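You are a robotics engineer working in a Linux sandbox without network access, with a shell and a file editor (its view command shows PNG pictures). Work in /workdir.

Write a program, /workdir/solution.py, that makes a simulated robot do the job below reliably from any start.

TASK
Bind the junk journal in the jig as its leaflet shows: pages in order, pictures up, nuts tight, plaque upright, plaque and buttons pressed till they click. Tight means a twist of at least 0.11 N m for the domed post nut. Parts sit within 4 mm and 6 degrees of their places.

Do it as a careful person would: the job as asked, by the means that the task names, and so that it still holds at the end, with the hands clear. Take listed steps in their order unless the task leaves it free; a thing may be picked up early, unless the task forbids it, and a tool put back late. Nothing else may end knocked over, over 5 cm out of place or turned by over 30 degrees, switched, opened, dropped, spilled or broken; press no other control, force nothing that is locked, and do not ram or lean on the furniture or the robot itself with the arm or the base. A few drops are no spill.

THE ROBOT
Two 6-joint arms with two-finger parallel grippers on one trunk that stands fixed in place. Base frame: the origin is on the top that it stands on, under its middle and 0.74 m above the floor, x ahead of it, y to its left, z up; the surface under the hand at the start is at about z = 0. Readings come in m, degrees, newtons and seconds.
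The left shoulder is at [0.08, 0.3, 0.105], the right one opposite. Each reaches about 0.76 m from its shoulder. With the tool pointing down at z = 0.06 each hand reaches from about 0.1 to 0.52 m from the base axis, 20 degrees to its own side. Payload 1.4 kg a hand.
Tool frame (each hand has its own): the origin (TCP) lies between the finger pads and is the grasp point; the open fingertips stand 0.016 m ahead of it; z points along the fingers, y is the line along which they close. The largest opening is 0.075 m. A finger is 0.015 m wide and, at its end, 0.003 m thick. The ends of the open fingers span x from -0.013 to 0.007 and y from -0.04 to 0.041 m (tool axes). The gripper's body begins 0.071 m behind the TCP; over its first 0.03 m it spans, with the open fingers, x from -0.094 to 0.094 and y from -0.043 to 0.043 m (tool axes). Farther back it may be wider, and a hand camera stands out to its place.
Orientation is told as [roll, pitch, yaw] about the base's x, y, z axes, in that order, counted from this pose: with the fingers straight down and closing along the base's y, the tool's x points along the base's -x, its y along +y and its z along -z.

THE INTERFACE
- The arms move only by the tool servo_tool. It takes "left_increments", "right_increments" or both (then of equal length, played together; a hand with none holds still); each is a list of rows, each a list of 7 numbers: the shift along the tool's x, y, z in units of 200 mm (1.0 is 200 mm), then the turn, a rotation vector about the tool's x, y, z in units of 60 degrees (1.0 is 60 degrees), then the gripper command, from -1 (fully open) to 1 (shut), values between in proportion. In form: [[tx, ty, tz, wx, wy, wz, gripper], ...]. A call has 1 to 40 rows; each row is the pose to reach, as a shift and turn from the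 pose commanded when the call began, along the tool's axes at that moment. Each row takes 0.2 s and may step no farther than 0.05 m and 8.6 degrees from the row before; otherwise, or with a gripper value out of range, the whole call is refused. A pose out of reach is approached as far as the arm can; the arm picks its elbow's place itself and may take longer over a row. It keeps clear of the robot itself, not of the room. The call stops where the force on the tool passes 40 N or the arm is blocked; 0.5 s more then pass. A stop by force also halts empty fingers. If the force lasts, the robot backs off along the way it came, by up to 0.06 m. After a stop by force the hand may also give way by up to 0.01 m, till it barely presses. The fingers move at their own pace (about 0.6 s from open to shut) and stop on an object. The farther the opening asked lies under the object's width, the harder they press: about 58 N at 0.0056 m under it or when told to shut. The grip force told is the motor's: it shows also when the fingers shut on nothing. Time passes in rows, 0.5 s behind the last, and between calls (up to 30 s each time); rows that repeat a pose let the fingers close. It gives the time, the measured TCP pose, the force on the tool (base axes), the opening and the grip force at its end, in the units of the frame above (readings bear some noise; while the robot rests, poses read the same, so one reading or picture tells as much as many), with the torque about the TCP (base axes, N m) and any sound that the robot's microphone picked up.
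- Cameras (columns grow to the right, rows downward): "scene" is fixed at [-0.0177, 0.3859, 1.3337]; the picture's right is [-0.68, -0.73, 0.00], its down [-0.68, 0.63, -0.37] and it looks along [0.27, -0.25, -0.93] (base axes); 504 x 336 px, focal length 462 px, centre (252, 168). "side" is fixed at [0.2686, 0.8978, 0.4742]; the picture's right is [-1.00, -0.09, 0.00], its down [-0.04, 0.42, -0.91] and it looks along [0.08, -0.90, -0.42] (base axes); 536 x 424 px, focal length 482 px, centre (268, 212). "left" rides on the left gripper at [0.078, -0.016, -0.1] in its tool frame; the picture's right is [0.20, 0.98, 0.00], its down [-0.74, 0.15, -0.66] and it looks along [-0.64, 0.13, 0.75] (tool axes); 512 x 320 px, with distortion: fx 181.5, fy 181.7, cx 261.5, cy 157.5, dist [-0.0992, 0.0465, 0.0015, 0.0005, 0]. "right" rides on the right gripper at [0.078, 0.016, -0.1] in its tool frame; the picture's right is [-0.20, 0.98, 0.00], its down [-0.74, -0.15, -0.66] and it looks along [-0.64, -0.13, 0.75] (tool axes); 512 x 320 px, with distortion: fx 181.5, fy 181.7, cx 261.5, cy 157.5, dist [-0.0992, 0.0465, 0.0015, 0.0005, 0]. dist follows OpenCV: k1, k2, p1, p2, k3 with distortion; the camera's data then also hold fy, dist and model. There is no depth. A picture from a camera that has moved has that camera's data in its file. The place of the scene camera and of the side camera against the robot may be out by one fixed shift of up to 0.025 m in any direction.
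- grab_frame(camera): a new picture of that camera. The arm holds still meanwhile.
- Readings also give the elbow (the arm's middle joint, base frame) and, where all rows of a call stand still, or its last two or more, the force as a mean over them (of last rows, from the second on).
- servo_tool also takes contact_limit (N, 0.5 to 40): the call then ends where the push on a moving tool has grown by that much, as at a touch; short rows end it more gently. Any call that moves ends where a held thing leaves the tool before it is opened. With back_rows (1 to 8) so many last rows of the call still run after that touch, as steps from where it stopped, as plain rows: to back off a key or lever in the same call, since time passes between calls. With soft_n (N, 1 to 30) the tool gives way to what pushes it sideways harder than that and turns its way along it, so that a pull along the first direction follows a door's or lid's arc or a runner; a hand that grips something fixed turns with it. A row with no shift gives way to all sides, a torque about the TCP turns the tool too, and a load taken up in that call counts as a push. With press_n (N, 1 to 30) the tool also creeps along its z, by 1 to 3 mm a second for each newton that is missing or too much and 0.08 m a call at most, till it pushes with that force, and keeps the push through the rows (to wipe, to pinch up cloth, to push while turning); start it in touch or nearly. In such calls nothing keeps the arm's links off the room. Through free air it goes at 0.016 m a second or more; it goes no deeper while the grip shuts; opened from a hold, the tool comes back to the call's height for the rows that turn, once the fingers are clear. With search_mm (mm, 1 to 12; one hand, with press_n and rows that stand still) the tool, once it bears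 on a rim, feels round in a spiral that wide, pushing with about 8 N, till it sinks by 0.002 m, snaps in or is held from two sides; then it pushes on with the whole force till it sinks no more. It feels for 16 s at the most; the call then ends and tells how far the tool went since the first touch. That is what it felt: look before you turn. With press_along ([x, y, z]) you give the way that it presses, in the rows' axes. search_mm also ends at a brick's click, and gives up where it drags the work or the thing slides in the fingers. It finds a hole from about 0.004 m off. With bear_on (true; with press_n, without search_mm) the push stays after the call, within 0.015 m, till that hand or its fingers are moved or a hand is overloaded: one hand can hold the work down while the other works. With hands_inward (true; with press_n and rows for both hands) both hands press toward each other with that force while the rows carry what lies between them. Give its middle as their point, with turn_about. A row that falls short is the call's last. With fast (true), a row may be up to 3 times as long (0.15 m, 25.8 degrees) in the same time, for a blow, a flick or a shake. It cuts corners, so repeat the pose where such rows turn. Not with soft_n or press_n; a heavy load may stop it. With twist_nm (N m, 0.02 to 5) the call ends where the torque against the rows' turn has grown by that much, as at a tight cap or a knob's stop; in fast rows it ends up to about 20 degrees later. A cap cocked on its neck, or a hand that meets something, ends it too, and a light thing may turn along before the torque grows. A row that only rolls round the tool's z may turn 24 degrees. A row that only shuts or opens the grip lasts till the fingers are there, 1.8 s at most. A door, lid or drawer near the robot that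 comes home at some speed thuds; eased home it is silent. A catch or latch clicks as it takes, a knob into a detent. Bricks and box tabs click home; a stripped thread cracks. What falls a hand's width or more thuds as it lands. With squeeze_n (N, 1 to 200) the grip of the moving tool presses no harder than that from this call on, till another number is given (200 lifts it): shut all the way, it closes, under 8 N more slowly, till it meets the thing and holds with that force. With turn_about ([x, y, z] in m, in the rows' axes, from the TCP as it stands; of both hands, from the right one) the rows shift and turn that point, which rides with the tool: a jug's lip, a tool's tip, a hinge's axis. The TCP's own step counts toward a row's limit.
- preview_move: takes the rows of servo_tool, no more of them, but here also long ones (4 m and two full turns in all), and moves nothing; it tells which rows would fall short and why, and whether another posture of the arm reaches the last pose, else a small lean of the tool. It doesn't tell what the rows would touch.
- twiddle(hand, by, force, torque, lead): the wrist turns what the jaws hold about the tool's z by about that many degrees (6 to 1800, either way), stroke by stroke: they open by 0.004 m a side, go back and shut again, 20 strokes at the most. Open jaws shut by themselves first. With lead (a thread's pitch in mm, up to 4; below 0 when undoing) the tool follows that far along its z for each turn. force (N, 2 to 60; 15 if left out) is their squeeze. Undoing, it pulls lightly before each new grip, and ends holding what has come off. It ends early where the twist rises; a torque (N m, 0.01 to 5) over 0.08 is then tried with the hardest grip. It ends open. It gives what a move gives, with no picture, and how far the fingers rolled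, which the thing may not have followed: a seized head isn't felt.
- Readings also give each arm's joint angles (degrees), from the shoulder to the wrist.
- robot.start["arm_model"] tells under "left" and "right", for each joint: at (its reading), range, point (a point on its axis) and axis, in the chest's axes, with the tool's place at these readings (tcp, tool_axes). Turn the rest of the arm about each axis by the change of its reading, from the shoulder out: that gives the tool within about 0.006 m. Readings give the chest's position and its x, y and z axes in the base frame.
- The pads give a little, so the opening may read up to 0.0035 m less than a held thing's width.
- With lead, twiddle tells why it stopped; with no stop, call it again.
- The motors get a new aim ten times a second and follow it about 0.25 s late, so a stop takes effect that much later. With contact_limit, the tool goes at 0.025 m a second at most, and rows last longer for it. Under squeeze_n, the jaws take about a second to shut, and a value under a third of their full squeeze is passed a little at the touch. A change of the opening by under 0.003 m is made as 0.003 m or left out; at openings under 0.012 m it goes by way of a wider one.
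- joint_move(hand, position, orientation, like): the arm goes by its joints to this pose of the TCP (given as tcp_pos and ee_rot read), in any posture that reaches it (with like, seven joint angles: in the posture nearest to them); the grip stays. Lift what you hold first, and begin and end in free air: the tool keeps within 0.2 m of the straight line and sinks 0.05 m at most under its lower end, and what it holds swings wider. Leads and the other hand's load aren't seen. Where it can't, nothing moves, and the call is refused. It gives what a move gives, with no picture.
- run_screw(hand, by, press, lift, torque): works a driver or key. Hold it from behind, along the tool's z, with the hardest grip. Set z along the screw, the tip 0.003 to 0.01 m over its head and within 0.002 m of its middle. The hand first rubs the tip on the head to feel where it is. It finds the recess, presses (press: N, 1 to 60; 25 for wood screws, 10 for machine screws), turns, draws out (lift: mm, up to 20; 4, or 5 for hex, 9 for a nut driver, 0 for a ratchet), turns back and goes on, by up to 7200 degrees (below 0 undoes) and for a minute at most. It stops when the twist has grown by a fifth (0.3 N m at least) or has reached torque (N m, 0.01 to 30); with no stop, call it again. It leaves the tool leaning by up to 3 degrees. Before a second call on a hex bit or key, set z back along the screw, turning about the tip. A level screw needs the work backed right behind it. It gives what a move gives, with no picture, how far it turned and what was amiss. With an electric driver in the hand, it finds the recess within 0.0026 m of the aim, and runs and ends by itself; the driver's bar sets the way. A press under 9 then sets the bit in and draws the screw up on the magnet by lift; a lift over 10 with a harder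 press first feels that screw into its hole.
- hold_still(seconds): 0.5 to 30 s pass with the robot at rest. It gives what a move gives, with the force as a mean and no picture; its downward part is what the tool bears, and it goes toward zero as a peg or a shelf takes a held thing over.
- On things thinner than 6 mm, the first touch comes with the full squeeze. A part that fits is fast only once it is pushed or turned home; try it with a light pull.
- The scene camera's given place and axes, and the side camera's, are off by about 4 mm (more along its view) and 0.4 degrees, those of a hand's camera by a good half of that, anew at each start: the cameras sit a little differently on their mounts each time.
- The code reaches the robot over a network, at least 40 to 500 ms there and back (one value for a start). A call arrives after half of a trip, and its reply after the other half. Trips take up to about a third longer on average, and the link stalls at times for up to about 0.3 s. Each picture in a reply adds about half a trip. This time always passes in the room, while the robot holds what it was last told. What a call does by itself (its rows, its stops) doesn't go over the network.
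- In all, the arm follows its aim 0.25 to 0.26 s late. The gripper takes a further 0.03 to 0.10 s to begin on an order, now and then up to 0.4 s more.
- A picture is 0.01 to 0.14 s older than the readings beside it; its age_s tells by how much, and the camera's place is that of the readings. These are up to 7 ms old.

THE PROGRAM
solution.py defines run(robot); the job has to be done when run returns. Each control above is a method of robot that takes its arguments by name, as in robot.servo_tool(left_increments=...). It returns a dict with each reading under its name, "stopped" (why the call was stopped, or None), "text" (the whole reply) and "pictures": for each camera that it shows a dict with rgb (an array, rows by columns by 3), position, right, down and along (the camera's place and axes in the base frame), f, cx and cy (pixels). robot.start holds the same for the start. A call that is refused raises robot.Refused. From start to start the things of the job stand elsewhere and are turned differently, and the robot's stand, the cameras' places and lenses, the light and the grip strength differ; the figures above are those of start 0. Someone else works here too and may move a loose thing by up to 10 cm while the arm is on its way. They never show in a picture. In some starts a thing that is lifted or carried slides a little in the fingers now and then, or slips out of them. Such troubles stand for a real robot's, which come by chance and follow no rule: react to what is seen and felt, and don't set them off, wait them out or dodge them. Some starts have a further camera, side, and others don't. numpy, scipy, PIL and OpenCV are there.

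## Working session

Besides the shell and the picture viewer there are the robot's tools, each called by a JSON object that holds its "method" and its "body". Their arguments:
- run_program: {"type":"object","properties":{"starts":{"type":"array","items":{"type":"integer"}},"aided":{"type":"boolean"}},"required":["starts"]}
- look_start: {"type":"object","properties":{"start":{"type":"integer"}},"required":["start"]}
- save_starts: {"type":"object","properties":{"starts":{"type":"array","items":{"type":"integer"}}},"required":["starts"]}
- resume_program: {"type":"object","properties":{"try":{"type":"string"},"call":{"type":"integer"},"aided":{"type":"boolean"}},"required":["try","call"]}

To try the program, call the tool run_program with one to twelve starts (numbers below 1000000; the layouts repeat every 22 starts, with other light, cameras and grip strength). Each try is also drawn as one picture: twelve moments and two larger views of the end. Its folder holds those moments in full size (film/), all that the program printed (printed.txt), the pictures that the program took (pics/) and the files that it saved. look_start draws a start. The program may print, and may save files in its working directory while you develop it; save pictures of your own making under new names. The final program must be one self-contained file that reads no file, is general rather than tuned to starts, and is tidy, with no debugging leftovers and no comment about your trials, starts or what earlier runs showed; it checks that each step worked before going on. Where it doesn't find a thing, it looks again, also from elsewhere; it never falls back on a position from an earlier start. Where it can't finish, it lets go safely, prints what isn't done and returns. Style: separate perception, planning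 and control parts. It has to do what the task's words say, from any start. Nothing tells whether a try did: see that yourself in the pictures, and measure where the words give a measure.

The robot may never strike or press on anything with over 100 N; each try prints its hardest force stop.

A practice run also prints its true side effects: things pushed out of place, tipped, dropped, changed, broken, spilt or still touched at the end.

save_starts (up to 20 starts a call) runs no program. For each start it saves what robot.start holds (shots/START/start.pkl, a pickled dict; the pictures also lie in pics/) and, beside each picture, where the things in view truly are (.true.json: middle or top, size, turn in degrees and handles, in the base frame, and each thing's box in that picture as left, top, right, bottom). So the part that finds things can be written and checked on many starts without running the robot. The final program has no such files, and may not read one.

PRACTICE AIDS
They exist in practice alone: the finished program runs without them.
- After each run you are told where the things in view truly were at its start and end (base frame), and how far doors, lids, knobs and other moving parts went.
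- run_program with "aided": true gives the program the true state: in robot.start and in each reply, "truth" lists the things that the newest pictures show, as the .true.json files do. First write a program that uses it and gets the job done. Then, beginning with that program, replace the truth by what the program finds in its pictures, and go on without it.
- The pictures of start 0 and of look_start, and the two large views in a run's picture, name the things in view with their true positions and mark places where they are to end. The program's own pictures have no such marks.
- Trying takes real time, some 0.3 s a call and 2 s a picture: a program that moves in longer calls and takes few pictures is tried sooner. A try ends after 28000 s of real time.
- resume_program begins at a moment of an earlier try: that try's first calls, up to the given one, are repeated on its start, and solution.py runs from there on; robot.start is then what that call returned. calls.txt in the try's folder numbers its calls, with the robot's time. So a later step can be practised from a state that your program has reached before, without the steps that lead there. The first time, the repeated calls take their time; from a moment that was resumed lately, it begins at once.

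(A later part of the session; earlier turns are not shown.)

```bash
cd /workdir; cat src/e_plans.py
```

```text
# =============================================================================
# Planning: obstacles, places to look from, and holds on the sheets
# =============================================================================

SHEET_OPENING = 0.014
STAND_OFF = 0.04
SLOT_LIFT = 0.028
HAND_GAP = 0.022


def obstacles(bench, jig_top=None, open_rack=False, without_slot=None, floor=0.022, leaflet=0.19):
    """Boxes round all that stands on the table; `floor` covers the small things that lie about."""
    x, y = bench.jig[:2, 3]
    if jig_top is None:
        jig_top = max([POST_TOP + 0.006] + [part.T[2, 3] + PART_SIZES[part.kind][2] for part in bench.mounted])
    slope = turn(Y, -55)
    boxes = [Box(pose((0, 0, floor - 1)), (5, 5, 1)),
             Box(pose((0, y - 1.565, 0)), (5, 1, 5)),
             Box(pose(), (0.05, 0.05, 0.065)),
             Box(pose((-0.1, 0, 0.5)), (0.133, 0.035, 0.5)),
             Box(pose((x + leaflet, y + 0.51, 0) + slope @ (0.17, 0, -0.05), slope), (0.17, 0.7, 0.05)),
             Box(pose((x + 0.05, y + 0.44, 0)), (0.14, 0.085, 0.05)),
             Box(pose((x, y + 0.78, 0)), (0.11, 0.19, 0.1)),
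             Box(bench.jig, (*JIG_SIZE[:2] / 2, jig_top))]
    rise = turn(Y, -np.degrees(np.arctan(SLOT_RISE / SLOT_PITCH)))
    if bench.rack is None:
        return boxes + [Box(pose((x + 0.03, y - 0.25, 0)), (0.24, 0.16, 0.19))]
    boxes.append(Box(bench.rack @ pose((0, 0, RACK_SIZE[2]), rise) @ pose(-0.05 * Z), (0.147, 0.058, 0.05)))
    if open_rack:
        boxes += [Box(bench.sheet_in(slot), sheet_size(SLOTS[slot]) / 2) for slot in bench.leans if slot != without_slot]
    elif bench.leans:
        first, last = (slot_pose(slot)[:3, 3] for slot in (min(bench.leans), max(bench.leans)))
        boxes.append(Box(bench.rack @ pose((first + last) / 2, rise), (norm(last - first) / 2 + 0.022, 0.051, 0.072)))
    return boxes


def sheet_balls(name, T):
    """Balls that cover a sheet with the pose T."""
    x, y = sheet_size(name)[:2] / 2 - 0.007
    return placed(T, np.array([(a, b, 0, 0.01) for a in np.linspace(-x, x, 7) for b in np.linspace(-y, y, 5)]))


def effort(a, b):
    """How far apart postures are, in units of about a quarter turn."""
    return np.linalg.norm((a - b) * [1, 1, 1, 0.7, 0.7, 0.5], axis=-1) / 90


def blocked(eyes, points, balls):
    """For each eye (n, 3) and point (n, k, 3): whether a ball stands between them."""
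    rays, centres = points - eyes[:, None], balls[:, :3] - eyes[:, None]
    length = np.linalg.norm(rays, axis=-1, keepdims=True)
    along = rays @ centres.transpose(0, 2, 1) / length
    inside = balls[:, 3] ** 2 - (centres ** 2).sum(-1)[:, None] + along ** 2
    return ((inside > 0) & (along > 0.03) & (along < length)).any(-1)


class Sight(NamedTuple):
    """What a camera should see, and from where: within `cone` degrees of the line `towards` from the first point."""
    points: np.ndarray
    towards: np.ndarray
    cone: float
    distances: tuple


def viewpoints(space, sight, seed, margin=0.025, count=8000):
    """Postures from which the hand's camera has about that sight, and the merit of each."""
    rng, model, points, towards = np.random.default_rng(seed), space.model, sight.points, unit(sight.towards)
    slant = rng.uniform(0, 1, count) ** 0.7 * rng.choice([1, 1, 2], count)
    tips = np.radians(np.minimum(sight.cone * slant, 100))[:, None]
    away = np.cos(tips) * towards + np.sin(tips) * unit(np.cross(towards, rng.normal(size=(count, 3))))
    distance = rng.uniform(*sight.distances, count)
    eyes = points[0] + away * distance[:, None]
    along = unit(points.mean(0) - eyes)
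    across = unit(np.cross(along, rng.normal(size=(count, 3))))
    axes = np.stack([across, np.cross(along, across), along], -1)
    cameras = pose(eyes, axes @ turns(0, -rng.uniform(-5, 30, count)) @ turns(1, rng.uniform(-40, 40, count)))
    q = model.joints(cameras @ inverse(model.mount))
    merit = np.minimum(joint_room(q), 12) / 40 - 0.5 * slant ** 2 - 0.8 * np.log(distance / sight.distances[0])
    q, cameras, merit = (part[joint_room(q) > 3] for part in (q, cameras, merit))
    local = (points - cameras[:, None, :3, 3]) @ cameras[:, :3, :3]
    seen = (np.abs(local[..., :2]) < local[..., 2:] * [1.35, 0.85]).all(-1)
    seen &= ~blocked(np.zeros((len(q), 3)), local, placed(inverse(model.mount), space.carried))
    best = np.argsort(-merit - 4 * seen.mean(1) - seen[:, 0])[:500]
    q, eyes, seen, merit = q[best], cameras[best, :3, 3], seen[best], merit[best]
    if space.other_balls is not None:
        seen &= ~blocked(eyes, np.broadcast_to(points, seen.shape + (3,)), space.other_balls)
    free = space.clearance(q) > margin
    return q[free], (merit + 4 * seen.mean(1) + seen[:, 0])[free]


def best_viewpoint(space, near, sights, shun=(), seed=0):
    """A good posture for one of the sights, near the posture `near` and unlike those in `shun`."""
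    q, merit = (np.concatenate(part) for part in zip(*(viewpoints(space, sight, seed) for sight in sights)))
    if not len(q):
        raise Trouble(f"the {space.model.hand} hand finds no place to look from")
    merit = merit - 0.25 * effort(q, near)
    if len(shun):
        merit += 2 * np.minimum(effort(q[:, None], np.array(shun)).min(1), 0.6)
    return q[np.argmax(merit)]


def jig_points(bench):
    corners = np.array(list(itertools.product((-0.5, 0, 0.5), (-0.5, 0.5), (1,)))) * JIG_SIZE
    return apply(bench.jig, np.vstack([LINING * Z, corners, POSTS + POST_TOP * Z]))


def edge_hold(point, angle, side):
    """Tool pose in a sheet's frame for a pinch at `point`; the fingers come from the direction `angle`."""
    c, s = np.cos(np.radians(angle)), np.sin(np.radians(angle))
    z, x = np.array([-c, -s, 0]), side * np.array([-s, c, 0])
    return pose((*point, 0), np.stack([x, np.cross(z, x), z], 1))


def clamped(T):
    """A measured pinch, put back into the sheet's plane, where the fingers keep it."""
    return edge_hold(T[:2, 3], np.degrees(np.arctan2(-T[1, 2], -T[0, 2])), -np.sign(T[2, 1]))


def edge_holds(name):
    """Pinches all round a sheet."""
    x, y = sheet_size(name)[:2] / 2 - 0.004
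    places = [((a, side * y), side * 90) for side in (-1, 1) for a in (-0.048, -0.025, 0, 0.025, 0.04, 0.052)]
    places += [((side * x, b), 90 - side * 90) for side in (-1, 1) for b in (-0.032, 0, 0.032)]
    return np.array([edge_hold(point, outward + slant, side)
                     for point, outward in places for slant in range(-40, 41, 10) for side in (-1, 1)])


def backed(T, distance=STAND_OFF):
    return T @ pose(-distance * Z)


def ease(space, poses, enough=0.02):
    """How well the arm takes each row of poses (n, k, 4, 4): 1 is with room to spare, below 0 is not at all."""
    q = space.model.joints(poses)
    room = np.minimum(joint_room(q), (np.nan_to_num(q[..., 2]) - 25) / 2)
    result = np.minimum((room.min(1) - 2) / 12, 1)
    result[np.abs(np.diff(np.nan_to_num(q), axis=1)).max((1, 2), initial=0) > 60] = -1
    able = result > 0
    if able.any():
        gap = space.clearance(q[able].reshape(-1, 6)).reshape(able.sum(), -1).min(1) / enough
        result[able] = np.minimum(result[able], gap) + 0.1 * np.minimum(gap, 2)
    return result


def slim(balls):
    """A hand's balls with the fingers counted as thinner, for work in which they must come near things."""
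    balls = balls.copy()
    balls[:2 * len(FINGER_BALLS), 3] -= 0.007
    return balls


class Hold(NamedTuple):
    """A hand and its tool's pose in the frame of the thing that it holds."""
    hand: str
    T: np.ndarray


def post_boxes(bench):
    return [Box(bench.jig @ pose(hole), (0.002, 0.002, POST_TOP)) for hole in POSTS]


def pick_options(model, bench, slot):
    """Ways to take a sheet from the rack: merit, hold, and where the sheet leaves to, from upright in its slot."""
    name, sheet, holds = SLOTS[slot], bench.sheet_in(slot), edge_holds(SLOTS[slot])
    boxes = obstacles(bench, jig_top=stack_top(bench.laid), open_rack=True, without_slot=slot) + post_boxes(bench)
    hand, upright = slim(hand_balls(model.hand, SHEET_OPENING)), bench.rack @ upright_in(slot)
    space, lift = Space(model, hand, boxes), pose(SLOT_LIFT * X)
    merits = ease(space, np.stack([backed(sheet @ holds), sheet @ holds], 1))
    space.carried = slim(hand_balls(model.hand, 0))
    merits = np.minimum(merits, ease(space, np.stack([upright @ holds, upright @ lift @ holds], 1), 0.008))
    exits = pose([(0.16, 0, 0), (0.12, 0.115, 0), (0.07, 0.115, 0), (0.12, -0.115, 0), (0.07, -0.115, 0)])
    halfway = pose((exits[:, :3, 3] + lift[:3, 3]) / 2)
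    options = []
    for k in np.argsort(-merits)[:min(30, (merits > 0).sum())]:
        space.carried = np.vstack([slim(hand_balls(model.hand, 0)), sheet_balls(name, inverse(holds[k])) - [0, 0, 0, 0.009]])
        out = ease(space, upright @ np.stack([halfway, exits], 1) @ holds[k], 0.008)
        if out.max() > 0:
            merit = min(merits[k], out.max() + 0.2) - norm(holds[k, :3, 3])
            options.append((merit, Hold(model.hand, holds[k]), exits[np.argmax(out)]))
    return options


def plan_hold_down(space, bench, slot):
    """Poses over and on the rack's top for shut fingers that hold it down near a slot."""
    spots = np.array([(x, y, RACK_SIZE[2] + x * SLOT_RISE / SLOT_PITCH)
                      for x in (np.arange(len(SLOTS) - 1) - 4.5) * SLOT_PITCH for y in (-0.04, -0.02, 0, 0.02, 0.04)])
    attitudes = Rotation.random(2500, random_state=0).as_matrix()
    poses = bench.rack @ (pose(spots[:, None], attitudes[attitudes[:, 2, 2] < -0.6]) @ pose(-FINGER_REACH * Z)).reshape(-1, 4, 4)
    away = np.linalg.norm((poses[:, :3, 3] - bench.sheet_in(slot)[:3, 3])[:, :2], axis=1)
    poses, away = poses[away < 0.1], away[away < 0.1]
    space.carried = slim(hand_balls(space.model.hand, 0))
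    merits = ease(space, np.stack([backed(poses), backed(poses, 0.012)], 1))
    if merits.max() < 0.4:
        raise Trouble("there is no room to hold the rack down")
    folded = np.nan_to_num(np.maximum(space.model.joints(poses)[:, 2] - 135, 0))
    on = poses[np.argmax(2 * merits - 4 * away - poses[:, 2, 2] - folded / 40)]
    return backed(on), shifted(on, -0.003 * Z)


def over_posts(bench, name, height, tilt):
    """Pose of a sheet with its holes on the posts' lines and its underside there at that height, in the mean."""
    R = turn(Y, tilt[1]) @ turn(X, tilt[0])
    return bench.jig @ pose(POSTS.mean(0) + height * Z, R) @ pose(sheet_size(name)[2] / 2 * Z - sheet_holes(name).mean(0))


def stagger(tilt):
    """How far each hole of a tilted sheet lies above or below their mean."""
    return abs(np.sin(np.radians(tilt[1]))) * POSTS[1, 0]


def release_height(bench, tilt):
    return max(POST_TOP - 0.007, stack_top(bench.laid) + 0.012) - stagger(tilt)


def lay_options(model, bench, name):
    """Ways to bring a sheet onto the posts: merit, hold, and the sheet's tilt about x and y."""
    x, y = sheet_size(name)[:2] / 2 - 0.004
    ways = [((along - 0.004 * side + 0.008 * np.sin(np.radians(angle - 90)), y), angle, side)
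            for along in (0, 0.012) for angle in range(50, 146, 5) for side in (-1, 1)]
    ways += [((0.059, y), angle, 1) for angle in range(90, 126, 5)]
    holds = np.array([edge_hold(*way) for way in ways])
    space = Space(model, slim(hand_balls(model.hand, SHEET_OPENING)), obstacles(bench, jig_top=stack_top(bench.laid)) + post_boxes(bench))
    options = []
    for pitch in (0.0, 2.5, 5.0):
        spare = release_height(bench, (0, pitch)) - x * np.sin(np.radians(pitch)) - stack_top(bench.laid) - 0.001
        tilt = (min(10.0, np.degrees(spare / (y + 0.042))), pitch)
        low, high = (over_posts(bench, name, z, tilt) @ holds for z in (release_height(bench, tilt), POST_TOP + 0.03))
        merits = ease(space, np.stack([high, low, backed(low, 0.03)], 1), 0.008)
        merits -= pitch / 25 + 7 * np.abs(holds[:, 0, 3]) + 0.1 * np.abs(holds[:, 0, 2])
        options += [(merit, Hold(model.hand, T), tilt) for merit, T in zip(merits, holds) if merit > -0.3 and spare >= 0]
    return options


def waiting_posture(space, bench, high):
    """A posture like `high`, swung aside so far that the jig is open to view."""
    radius = norm(space.model.tool(high)[:2, 3] - arm_base(space.model.hand)[:2])
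    q = high + np.outer([1, -1], np.eye(6)[0]) * np.degrees(0.16 / radius)
    outward = -MIRROR[space.model.hand] * (space.model.tool(q)[:, 1, 3] - bench.jig[1, 3])
    return q[np.argmax(np.minimum(space.clearance(q), 0.03) + 0.05 * outward)]


def plan_push(model, bench, tool):
    """Poses over and on the stack for pushing it down between the posts, with the tool turned about as it is."""
    spot = apply(bench.jig, POSTS.mean(0))
    attitudes = np.array([turn(X, steep) @ turn(Z, swing) @ tool[:3, :3]
                          for steep in (10, 20, 30, 45, 60) for swing in (-20, -10, 0, 10, 20)])
    poses = np.stack([pose(spot + height * Z, attitudes) @ pose(-FINGER_REACH * Z)
                      for height in (POST_TOP + 0.016, stack_top(bench.laid) + 0.002)], 1)
    space = Space(model, hand_balls(model.hand, 0), obstacles(bench, jig_top=0.0) + post_boxes(bench))
    merits = ease(space, poses, 0.015) - 0.3 * np.nan_to_num(effort(model.joints(poses[:, 0]), model.joints(tool)))
    return poses[np.argmax(merits)]


def hand_room(hold, others):
    """Gap between a hand on a sheet and the other hand at each of the other holds, also as they come and go."""
    mine = np.vstack([placed(T, hand_balls(hold.hand, 0.02)) for T in (hold.T, backed(hold.T))])
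    theirs = hand_balls(other(hold.hand), 0.02)
    return np.minimum(ball_gap(placed(others, theirs), mine), ball_gap(placed(backed(others), theirs), mine))


def passes_needed(hold, wanted):
    if hold.hand == wanted.hand:
        return 2
    return 1 if hand_room(hold, wanted.T) > HAND_GAP else 3


def wear(hold, failed):
    """How many of the holds that have failed are like this one."""
    return sum(old.hand == hold.hand and apart(old.T, hold.T)[1] < 35 for old in failed)


def plan_sheet(models, bench, slot, failed=()):
    """The pick and the lay that together suit a sheet best, the pick unlike those that have failed."""
    picks = sorted(((merit - 0.4 * wear(hold, failed), hold, way_out) for hand in HANDS
                    for merit, hold, way_out in pick_options(models[hand], bench, slot)), key=lambda o: -o[0])
    lays = sorted((o for hand in HANDS for o in lay_options(models[hand], bench, SLOTS[slot])), key=lambda o: -o[0])
    if not picks or not lays:
        raise Trouble(f"the {SLOTS[slot]} sheet is out of reach")
    best, most = None, -np.inf
    for pick, lay in itertools.product(picks, lays[:40]):
        if min(pick[0], 0.9) + lay[0] - 0.15 > most:
            merit = min(pick[0], 0.9) + lay[0] - 0.15 * passes_needed(pick[1], lay[1])
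            if merit > most:
                best, most = (pick[1:], lay[1:]), merit
    return best


def next_holds(name, hold, wanted):
    """Holds for the free hand that bring the sheet one pass nearer to the wanted hold."""
    passes = passes_needed(hold, wanted)
    if passes == 1:
        return wanted.T[None]
    holds = edge_holds(name)
    room = hand_room(hold, holds)
    if passes == 2:
        room = np.minimum(room, hand_room(wanted, holds))
    return holds[room >= min(room.max(), 0.045)]


def plan_pass(models, bench, name, hold, holds, near, seed=0):
    """A pose of the sheet at which the free hand can take it with one of `holds`, and that hold."""
    rng, count, boxes = np.random.default_rng(seed), 30000, obstacles(bench)
    giver, taker = hold.hand, other(hold.hand)
    middle = np.array([0.3, 0.5 * bench.jig[1, 3] - 0.03, 0.25])
    attitudes = Rotation.random(count, random_state=seed).as_matrix()
    sheets = pose(middle + rng.normal(size=(count, 3)) * [0.04, 0.05, 0.04], attitudes)
    sheets = sheets[joint_room(models[giver].joints(sheets @ hold.T)) > 8]
    chosen = holds[rng.integers(len(holds), size=len(sheets))]
    q = {hand: models[hand].joints(np.stack([backed(sheets @ T), sheets @ T], 1))
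         for hand, T in ((giver, hold.T), (taker, chosen))}
    room = np.minimum(*(joint_room(q[hand]).min(1) for hand in HANDS))
    merit = np.minimum(room, 22) / 22 - 3 * np.linalg.norm(chosen[:, :3, 3], axis=1) \
        - 0.25 * sum(effort(q[hand][:, 1], near[hand]) for hand in HANDS)
    hands = {hand: hand_balls(hand, 0.02) for hand in HANDS}
    for k in np.argsort(-np.where(room > 6, merit, -99))[:min(200, (room > 6).sum())]:
        giving = np.vstack(arm_balls(models[giver], q[giver][k, 1], hands[giver]))
        if (min(box.gap(sheet_balls(name, sheets[k])) for box in boxes) > 0.03
                and Space(models[giver], hands[giver], boxes).clearance(q[giver][k]).min() > 0.025
                and Space(models[taker], hands[taker], boxes).clearance(q[taker][k]).min() > 0.025
                and Space(models[taker], hands[taker], [], giving).clearance(q[taker][k]).min() > HAND_GAP - 0.003):
            return sheets[k], Hold(taker, chosen[k])
    raise Trouble(f"no place to pass the {name} sheet from hand to hand")
```

```bash
cd /workdir; cat src/e_plans_small.py
```

```text
# =============================================================================
# Planning: the small parts
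# =============================================================================

PART_ORDER = [("strip", POSTS.mean(0)), ("washer", POSTS[0]), ("washer", POSTS[1]), ("nut", POSTS[0]), ("nut", POSTS[1]),
              ("plaque", STUDS[0]), ("button", STUDS[1]), ("button", STUDS[2])]
SNAPPING = ("button", "plaque")
TIP_DEPTHS = {"strip": 0.005, "washer": 0.0035, "nut": 0.006, "button": 0.002, "plaque": 0.0025}
LEANS = (-45, -28, -21, -15, -7, 0, 8, 17, 30, 45, 56)
FINGER_ROOM = 0.012
APPROACH = 0.05
HOVER = 0.022
STUD_HEIGHT = 0.0035
THREAD_LEAD = 0.0008
STROKE_STEP = 8
TIGHT = 0.16
TRUNK_ROOM = Box(pose((-0.1, 0, 0.58)), (0.157, 0.045, 0.5))

# How far below the pin's top each part is sent, how far it must sink to count as being on the pin,
# and the lowest that the pin's top is believed to be, against where it is expected.
SINKING = {"strip": (0.011, 0.0055, -0.003), "washer": (0.008, 0.0033, -0.003), "nut": (0.007, 0.0016, -0.008),
           "button": (0.007, 0.0016, -0.004), "plaque": (0.007, 0.0016, -0.004)}


def table_points(bench):
    """A grid over the table round the jig, wherever a part could lie."""
    grid = np.array(list(itertools.product(*(np.arange(low + 0.01, high - 0.01, 0.015) for low, high in SEARCH_AREA), [0.008])))
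    points = apply(bench.jig, grid)
    free = points[:, 0] > 0.07
    for T, size in ((bench.jig, JIG_SIZE), (bench.rack, RACK_SIZE)):
        free &= (np.abs(apply(inverse(T), points)[:, :2]) > size[:2] / 2 + 0.008).any(1)
    for hand in HANDS:
        free &= np.linalg.norm(points[:, :2] - arm_base(hand)[:2], axis=1) > 0.06
    return points[free]


def next_patch(bench, points):
    """The patch of these points that is most worth a look, its middle first."""
    distance = np.linalg.norm(points[:, None] - points, axis=-1)
    worth = np.exp(-0.5 * (np.linalg.norm(points - bench.jig[:3, 3] - 0.06 * Y, axis=1) / 0.2) ** 2)
    best = np.argmax(np.exp(-0.5 * (distance / 0.07) ** 2) @ worth)
    near = np.argsort(distance[best])[:(distance[best] < 0.13).sum()]
    return points[near[::len(near) // 40 + 1]]


def home_box(hand, tight=False):
    """The room round an arm's foot that it needs for itself; `tight` is the least, when it leans out of the way."""
    return Box(pose(arm_base(hand)), (0.045, 0.045, 0.1) if tight else (0.13, 0.11, 0.3))


def best_lookout(models, bench, postures, sight, seed):
    """The hand and the posture that suit a sight best; `postures` are those that the arms are in."""
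    for _ in range(4):
        choices = []
        for hand, model in models.items():
            q, merit = viewpoints(Space(model, hand_balls(hand, 0), [*obstacles(bench), home_box(other(hand))]), sight, seed)
            merit -= 0.2 * effort(q, postures[hand]) + norm(sight.points[0, :2] - arm_base(hand)[:2])
            choices += [(merit[k], hand, q[k]) for k in np.argsort(-merit)[:1]]
        if choices:
            return max(choices, key=lambda choice: choice[0])[1:]
        sight = sight._replace(cone=sight.cone + 8, distances=(sight.distances[0], sight.distances[1] + 0.04))
    raise Trouble("no hand finds a place to look from")


def is_round(kind):
    return PART_SIZES[kind][0] == PART_SIZES[kind][1]


def seat_of(bench, kind, spot):
    """The pose that a part has when it is home over that spot of the jig."""
    below = {"washer": ["strip"], "nut": ["strip", "washer"]}.get(kind, [])
    return bench.jig @ pose(spot + (stack_top(LEAFLET_ORDER) + sum(PART_SIZES[name][2] for name in below)) * Z)


def spins(kind):
    """The turns about its own z that leave a part as it is."""
    return pose(R=turns(2, {"strip": [0, 180], "plaque": [0]}.get(kind, np.arange(0, 360, 15))))


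def part_balls(kind, T):
    """Balls that cover a part with the pose T."""
    size = np.array(PART_SIZES[kind])
    long = int(np.argmax(size))
    steps = np.linspace(-1, 1, int(size[long] / 0.021) + 1) * max(size[long] / 2 - 0.01, 0)
    return placed(T, np.array([[*(step * np.eye(3)[long] + size[2] / 2 * Z), 0.012] for step in steps]))


def part_outline(kind):
    """Points on the edges of a part, among them those that it can stand on."""
    return np.vstack([apply(solid.T, points) for solid in part_shape(kind) for points in solid.outline(np.array([9, 9, -9]), 0.001)[0]])


def hint_box(hint):
    half = {"strip": (0.072, 0.012), "plaque": (0.013, 0.027)}.get(hint.look, (0.011, 0.011))
    return Box(level(hint.T), (*half, hint.T[2, 3] + (0.009 if hint.look == "brass" else 0.003)))


def small_obstacles(bench, near, reach=0.15, spare=0.002):
    """Boxes round the low things within a hand's reach of a point, widened by `spare`, but for a part that lies there."""
    wider = np.array([spare, spare, 0])
    boxes = [Box(bench.tray, TRAY_SIZE * [0.5, 0.5, 1] + wider), Box(bench.jig, CLAMP_SIZE * [0.5, 0.5, 1] + wider),
             Box(bench.jig, (*COVER_SIZE[:2] / 2, stack_top(bench.laid))), *post_boxes(bench)]
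    boxes += [Box(pose(arm_base(hand) * [1, 1, 0]), (0.037, 0.1, 0.02)) for hand in HANDS]
    boxes += [Box(part.T, np.array(PART_SIZES[part.kind]) * [0.5, 0.5, 1]) for part in bench.mounted]
    for kind, T in bench.tray_parts():
        if kind == "strip":
            boxes += [Box(level(T) @ pose(side * 0.022 * X), (0.004 + spare, 0.018, T[2, 3])) for side in (-1, 1)]
        elif norm((T[:3, 3] - near)[:2]) > 0.008:
            boxes.append(Box(level(T), (0.009, 0.009, T[2, 3] + 0.002)))
    boxes += [hint_box(hint) for hint in bench.likely_hints() if norm((hint.T[:3, 3] - near)[:2]) > 0.011]
    return [box for box in boxes if box.gap(np.array([[*near, reach]])) < 0]


def work_space(model, bench, near, width, tight=False):
    """The room for a hand that works at a point with a part of that width between its fingers; `tight` spares little."""
    leaflet = max(0.205, near[0] - bench.jig[0, 3] + 0.025)
    boxes = [*obstacles(bench, jig_top=LINING, floor=0.0, leaflet=leaflet), home_box(other(model.hand), tight),
             *small_obstacles(bench, near, spare=0.0 if tight else 0.002), *[TRUNK_ROOM] * (not tight)]
    return Space(model, fine_hand_balls(model.hand, width, width + FINGER_ROOM), boxes, own_gap=0.009 if tight else 0.016)


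def fitness(space, tools, distance=APPROACH):
    """How well the arm can work at each tool pose, coming from `distance` behind: about 1 is well, below 0 not at all."""
    q = space.model.joints(np.stack([tools, backed(tools, distance / 3), backed(tools, distance)], 1))
    result = np.minimum((np.minimum(joint_room(q), (np.nan_to_num(q[..., 2]) - 25) / 2).min(1) - 2) / 14, 1)
    able = np.flatnonzero(result > 0)
    if len(able):
        gap = space.gaps(q[able, 0]).min(1)
        result[able] = np.where(gap > 0.0005, result[able], -1)
        able = able[gap > 0.0005]
    if len(able):
        gap = space.gaps(q[able, 1:].reshape(-1, 6)).min(1).reshape(-1, 2)
        result[able] = np.minimum(result[able], np.where(gap > 0.0005, 0.3 + gap / [0.02, 0.03], -1).min(1))
    return result


class Grasp(NamedTuple):
    """A hold on a small part, the width between the fingers, and whether the part can go home in this hold."""
    hold: Hold
    width: float
    final: bool


def pinches(kind, stance):
    """Ways to pinch a part in that stance: the tool's poses in its frame, the widths, and how sure each pinch is."""
    size, up = PART_SIZES[kind], stance[2, :3]
    if is_round(kind):
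        level_line = unit(np.cross(up, Z)) if tilt_of(stance) > 1 else X
        lines = [(turn(Z, angle) @ level_line, size[0]) for angle in range(0, 360, 15)]
    else:
        lines = [(side * np.eye(3)[axis], size[axis]) for side in (-1, 1) for axis in (0, 1) if size[axis] < 0.06]
    found, asides = [], (-0.003, 0, 0.003, *{"strip": (-0.045, 0.045), "plaque": (-0.015, 0.015)}.get(kind, ()))
    shares = (1, 0.7, 0.4) if tilt_of(stance) > 45 else (1, 0.6, 0.2, -0.4 if size[2] > 0.005 else 0.08)
    for (across, width), lean, share, aside in itertools.product(lines, LEANS, shares, asides):
        if abs(across @ up) < 0.45 and (lean * aside <= 0 if abs(aside) < 0.01 else width < 0.03):
            along = turn(across, -lean) @ unit(across * (across @ up) - up)
            R = np.stack([np.cross(across, along), across, along], 1)
            tip = size[2] / 2 * Z + aside * unit(np.cross(across, -up)) + share * TIP_DEPTHS[kind] * along
            sureness = share - 2.5 * np.sqrt(abs(aside)) - 5 * width - abs(across @ up)
            found.append((pose(tip - FINGER_REACH * along, R), width, sureness))
    return (np.array(column) for column in zip(*found))


def release_lift(hand, hold, width):
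    """How far above its seat a part must be let go, because the fingertips reach below it."""
    tips = placed(hold, fine_hand_balls(hand, width))
    return float(np.clip(0.001 - (tips[:, 2] - tips[:, 3]).min(), 0, 0.006))


def best_seat(model, bench, kind, seat, hold, width):
    """The way round in which the arm best gets a held part home, and how well."""
    seats, lift = seat @ spins(kind), max(release_lift(model.hand, hold, width), 0.004)
    space = work_space(model, bench, seat[:3, 3], width)
    merits = fitness(space, shifted(seats, lift * Z) @ hold, POST_TOP + HOVER - seat[2, 3])
    q = model.joints(seats @ hold)
    if kind in SNAPPING and merits.max() > 0:
        pressed = np.array([pressing(model.hand, rest, seat[:3, 3], 32) for rest in q[merits > 0]])
        merits[merits > 0] *= np.where(Space(model, space.carried, [], own_gap=0.009).clearance(pressed) > 0, 1, 0.3)
    merits += np.minimum(joint_room(q), 0) - 0.002 * np.nan_to_num(np.abs(q[:, 5]))
    return seats[np.argmax(merits)], merits.max()


def grasp_options(model, bench, kind, stance, seat):
    """Grasps of a part in that stance, and their merits, wherever it lies: the sooner it gets home, the better."""
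    options, homes = [], {}
    for T, width, sureness in zip(*pinches(kind, stance)):
        lean, home = np.degrees(np.arccos(max(-1, min(-T[2, 2], 1)))), -1
        if tilt_of(stance) < 3 and (norm(T[:2, 3]) < 1e-4 and lean < 1 if kind == "nut" else lean < 31):
            way = tuple(np.r_[T[2], () if is_round(kind) else T[:2, [1, 3]].ravel()].round(3))
            if way not in homes:
                homes[way] = best_seat(model, bench, kind, seat, T, width)[1]
            home = homes[way]
        left_over = max(lean - (45 if T[2, 0] < 0 else 28), 0)
        prospect = (1 + min(home, 0.7) if home > 0 else 0) - lean / 60 - (left_over > 20)
        options.append((sureness + prospect, Grasp(Hold(model.hand, T), width, home > 0)))
    return options


def workable(model, bench, near, places, grasps, tight=False):
    """Fitness of each grasp for a part at each of the poses `places`, as an array (places, grasps)."""
    holds, widths = np.array([grasp.hold.T for grasp in grasps]), np.array([grasp.width for grasp in grasps])
    merits = np.zeros((len(places), len(grasps)))
    for width in set(widths):
        tools = (places[:, None] @ holds[widths == width]).reshape(-1, 4, 4)
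        merits[:, widths == width] = fitness(work_space(model, bench, near, width, tight), tools).reshape(len(places), -1)
    return np.where(merits > 0, np.minimum(merits, 0.7), -np.inf)


def plan_grasp(models, bench, part, seat, failed=()):
    """The best grasp of a lying part, unlike the holds that have failed; None if there is none."""
    choices = []
    for model in models.values():
        merits, grasps = zip(*grasp_options(model, bench, part.kind, part.T, seat))
        merits -= 0.7 * np.array([wear(grasp.hold, failed) for grasp in grasps])
        for tight in (False, True):
            choices += zip(workable(model, bench, part_middle(part), part.T[None], grasps, tight)[0] + merits - 1.5 * tight, grasps)
    merit, grasp = max(choices, key=lambda choice: choice[0])
    return grasp if merit > -np.inf else None


def elbow_room(bench, points, near):
    """For points on the table: how far the nearest thing is, but for a part at `near`, and how unhandy they are to the arms."""
    boxes = obstacles(bench)[1:] + small_obstacles(bench, near, reach=1.0)
    room = np.min([box.gap(np.append(points, 0 * points[..., :1], -1)[..., None, :]) for box in boxes], 0)
    reach = np.min([np.abs(np.linalg.norm((points - arm_base(hand))[..., :2], axis=-1) - 0.28) for hand in HANDS], 0)
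    return room, reach + np.maximum(0.15 - points[..., 0], 0)


def plan_shove(models, bench, part):
    """A hand, the pose of its shut fingers behind a part, and the way along which they push it into the open."""
    middle, outline = part_middle(part), apply(part.T, part_outline(part.kind))
    foot = np.array([*middle[:2], outline[:, 2].min() + 0.002])
    ways = np.array([length * turn(Z, angle) @ X for length in (0.03, 0.05) for angle in range(0, 360, 15)])
    room, reach = elbow_room(bench, foot + np.linspace(0, ways, 8), middle)
    worth = 25 * np.minimum(room[-1], 0.05) - 8 * reach[-1] - 200 * np.maximum(min(room[0, 0], 0.012) - room.min(0), 0)
    attitudes = Rotation.random(2000, random_state=0).as_matrix()
    upright = pose(R=attitudes[attitudes[:, 2, 2] < -0.6])
    tips = placed(upright, np.vstack([TIP_BALLS[:8], TIP_BALLS[:8] * [1, -1, 1, 1]]))
    ends = np.c_[tips[:, :4, :2].mean(1), (tips[..., 2] - tips[..., 3]).min(1)]
    choices = []
    for hand, model in models.items():
        space = work_space(model, bench, middle, 0.0, tight=True)
        for way, value in zip(ways, worth):
            along = unit(way)
            behind = ((tips[..., :3] - ends[:, None]) @ along + tips[..., 3]).max(1) - ((outline - middle) @ along).min() + 0.004
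            tools = shifted(upright, foot - ends - behind[:, None] * along)
            tools = tools[tools[:, :3, 2] @ along > -0.4]
            merits = np.minimum(fitness(space, tools, 0.03), fitness(space, shifted(tools, way), 0.03))
            merits = np.where(merits > 0, merits + 2 * np.abs(tools[:, :3, 1] @ along), -np.inf)
            choices.append((value + 0.3 * merits.max(), hand, tools[np.argmax(merits)], way))
    merit, *choice = max(choices, key=lambda choice: choice[0])
    if merit == -np.inf:
        raise Trouble(f"no hand can get at the {part.kind} where it lies")
    return choice


def free_spots(bench, kind, near, count=10):
    """Places on the table, well apart, that have room for a part and are handy to the arms."""
    points = table_points(bench) * [1, 1, 0]
    room, reach = elbow_room(bench, points, bench.jig[:3, 3])
    room -= max(PART_SIZES[kind]) / 2
    worth = 25 * np.minimum(room, 0.03) - 3 * reach - np.linalg.norm(points - near, axis=1)
    spots = []
    for k in np.argsort(-worth):
        if len(spots) < count and room[k] > 0.004 and all(norm(points[k] - spot) > 0.03 for _, spot in spots):
            spots.append((worth[k], points[k]))
    return spots


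def plan_set_down(models, bench, part, grasp, seat):
    """The pose at which to let a part go on the table, upright if that can be, so that it can be taken better."""
    (hand, hold), kind, yaws = grasp.hold, part.kind, turns(2, np.arange(0, 360, 15))
    middle, outline = PART_SIZES[kind][2] / 2 * Z, part_outline(kind)

    def standing(spot, attitudes):
        return pose(spot - (attitudes @ (outline - middle).T)[:, 2].min(1)[:, None] * Z, attitudes) @ pose(-middle)

    for stance, tips in ((np.eye(3), np.arange(-20, 21, 5)), (part.T[:3, :3], np.zeros(1))):
        later = {}
        for taker, model in models.items():
            options = sorted(grasp_options(model, bench, kind, pose(R=stance), seat), key=lambda option: option[0])
            later[taker] = list(zip(*{option[1].hold.T[:3, :3].round(2).tobytes(): option for option in options}.values()))
        best, most = None, -np.inf
        for worth, spot in free_spots(bench, kind, part.T[:3, 3]):
            rests = shifted(standing(spot, yaws @ stance), 0.004 * Z)
            outlook = np.max([(workable(models[taker], bench, spot, rests, [grasps[k] for k in top]) + np.array(merits)[top]).max(1)
                              for taker, (merits, grasps) in later.items() for top in [np.argsort(merits)[::-1][:24]]], 0)
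            for tip in tips:
                places = standing(spot, yaws @ stance @ turn(hold[:3, 1], tip))
                drop = max(0.001 - Box(pose(-Z), (9, 9, 1)).gap(placed(places[0] @ hold, fine_hand_balls(hand, grasp.width))), 0)
                if drop < 0.005:
                    places = shifted(places, drop * Z)
                    merits = workable(models[hand], bench, spot, places, [grasp])[:, 0] + outlook + worth - 100 * drop - abs(tip) / 30
                    if merits.max() > most:
                        best, most = places[np.argmax(merits)], merits.max()
        if best is not None:
            return best
    raise Trouble(f"there is no place to set the {kind} down")


def plan_put_away(space, bench, load):
    """A posture in which a hand has its load low over a free part of the table."""
    spots = table_points(bench)[::3] * [1, 1, 0]
    tools = pose(spots, Rotation.random(len(spots) * 40, random_state=0).as_matrix().reshape(40, -1, 3, 3)).reshape(-1, 4, 4)
    balls = placed(tools, space.carried)
    tools[:, 2, 3] += 0.027 - (balls[..., 2] - balls[..., 3]).min(1)
    q, height = space.model.joints(tools), placed(tools, load)[..., 2].max(1)
    for k in np.argsort(np.where(joint_room(q) > 3, height, np.inf))[:300]:
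        if space.clearance(q[k, None])[0] > 0.004:
            return q[k]
    raise Trouble("there is no free place on the table")


def next_peck(aims, landings):
    """The aim most likely to find a hole near the origin, after these misses; about half of their slip is real."""
    if not aims:
        return np.zeros(3)
    slip = 0.5 * np.mean(np.subtract(landings, aims), axis=0) * [1, 1, 0]
    grid = np.moveaxis(np.mgrid[-20:21, -20:21, 0:1][..., 0], 0, -1) * 0.00025
    chance = np.exp(-0.5 * (grid ** 2).sum(-1) / 0.0014 ** 2)
    for place in landings - slip:
        chance *= 1 - 0.9 * np.exp(-(np.linalg.norm(grid[..., :2] - place[:2], axis=-1) / 0.0011) ** 4)
    return grid.reshape(-1, 3)[np.argmax(ndimage.gaussian_filter(chance, 2))] - slip


def is_caught(aims, landings):
    """Whether a part has stayed in one place wherever it was sent, as it does when it is on its pin."""
    sent, went = (np.array(places)[:, :2] - np.mean(places, axis=0)[:2] for places in (aims, landings))
    return (sent ** 2).sum() > 0.005 ** 2 and (sent * went).sum() < 0.4 * (sent ** 2).sum()


def stirring(radius, twist):
    """Small motions once round a circle and back to its middle, with turns to and fro by `twist` degrees."""
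    return [*(flat_pose(radius * turn(Z, angle) @ Y, twist * np.sin(np.radians(2 * angle))) for angle in range(0, 360, 45)), pose()]


def stroke_angles(model, bench, seat, hold, width):
    """The turns of a nut, falling from the greatest to the least, through which the hand can follow it from `seat`."""
    angles = np.arange(240, -241, -STROKE_STEP)
    space = work_space(model, bench, seat[:3, 3], width)
    q = model.joints(shifted(seat @ pose(R=turns(2, angles)), 0.004 * Z) @ hold)
    able = (joint_room(q) > 6) & (space.gaps(q).min(1) > 0) | (angles == 0)
    able[1:] &= ~(np.abs(np.diff(q, axis=0)).max(1) > 20)
    stretches = ndimage.label(able)[0]
    return angles[stretches == stretches[angles == 0]]
```

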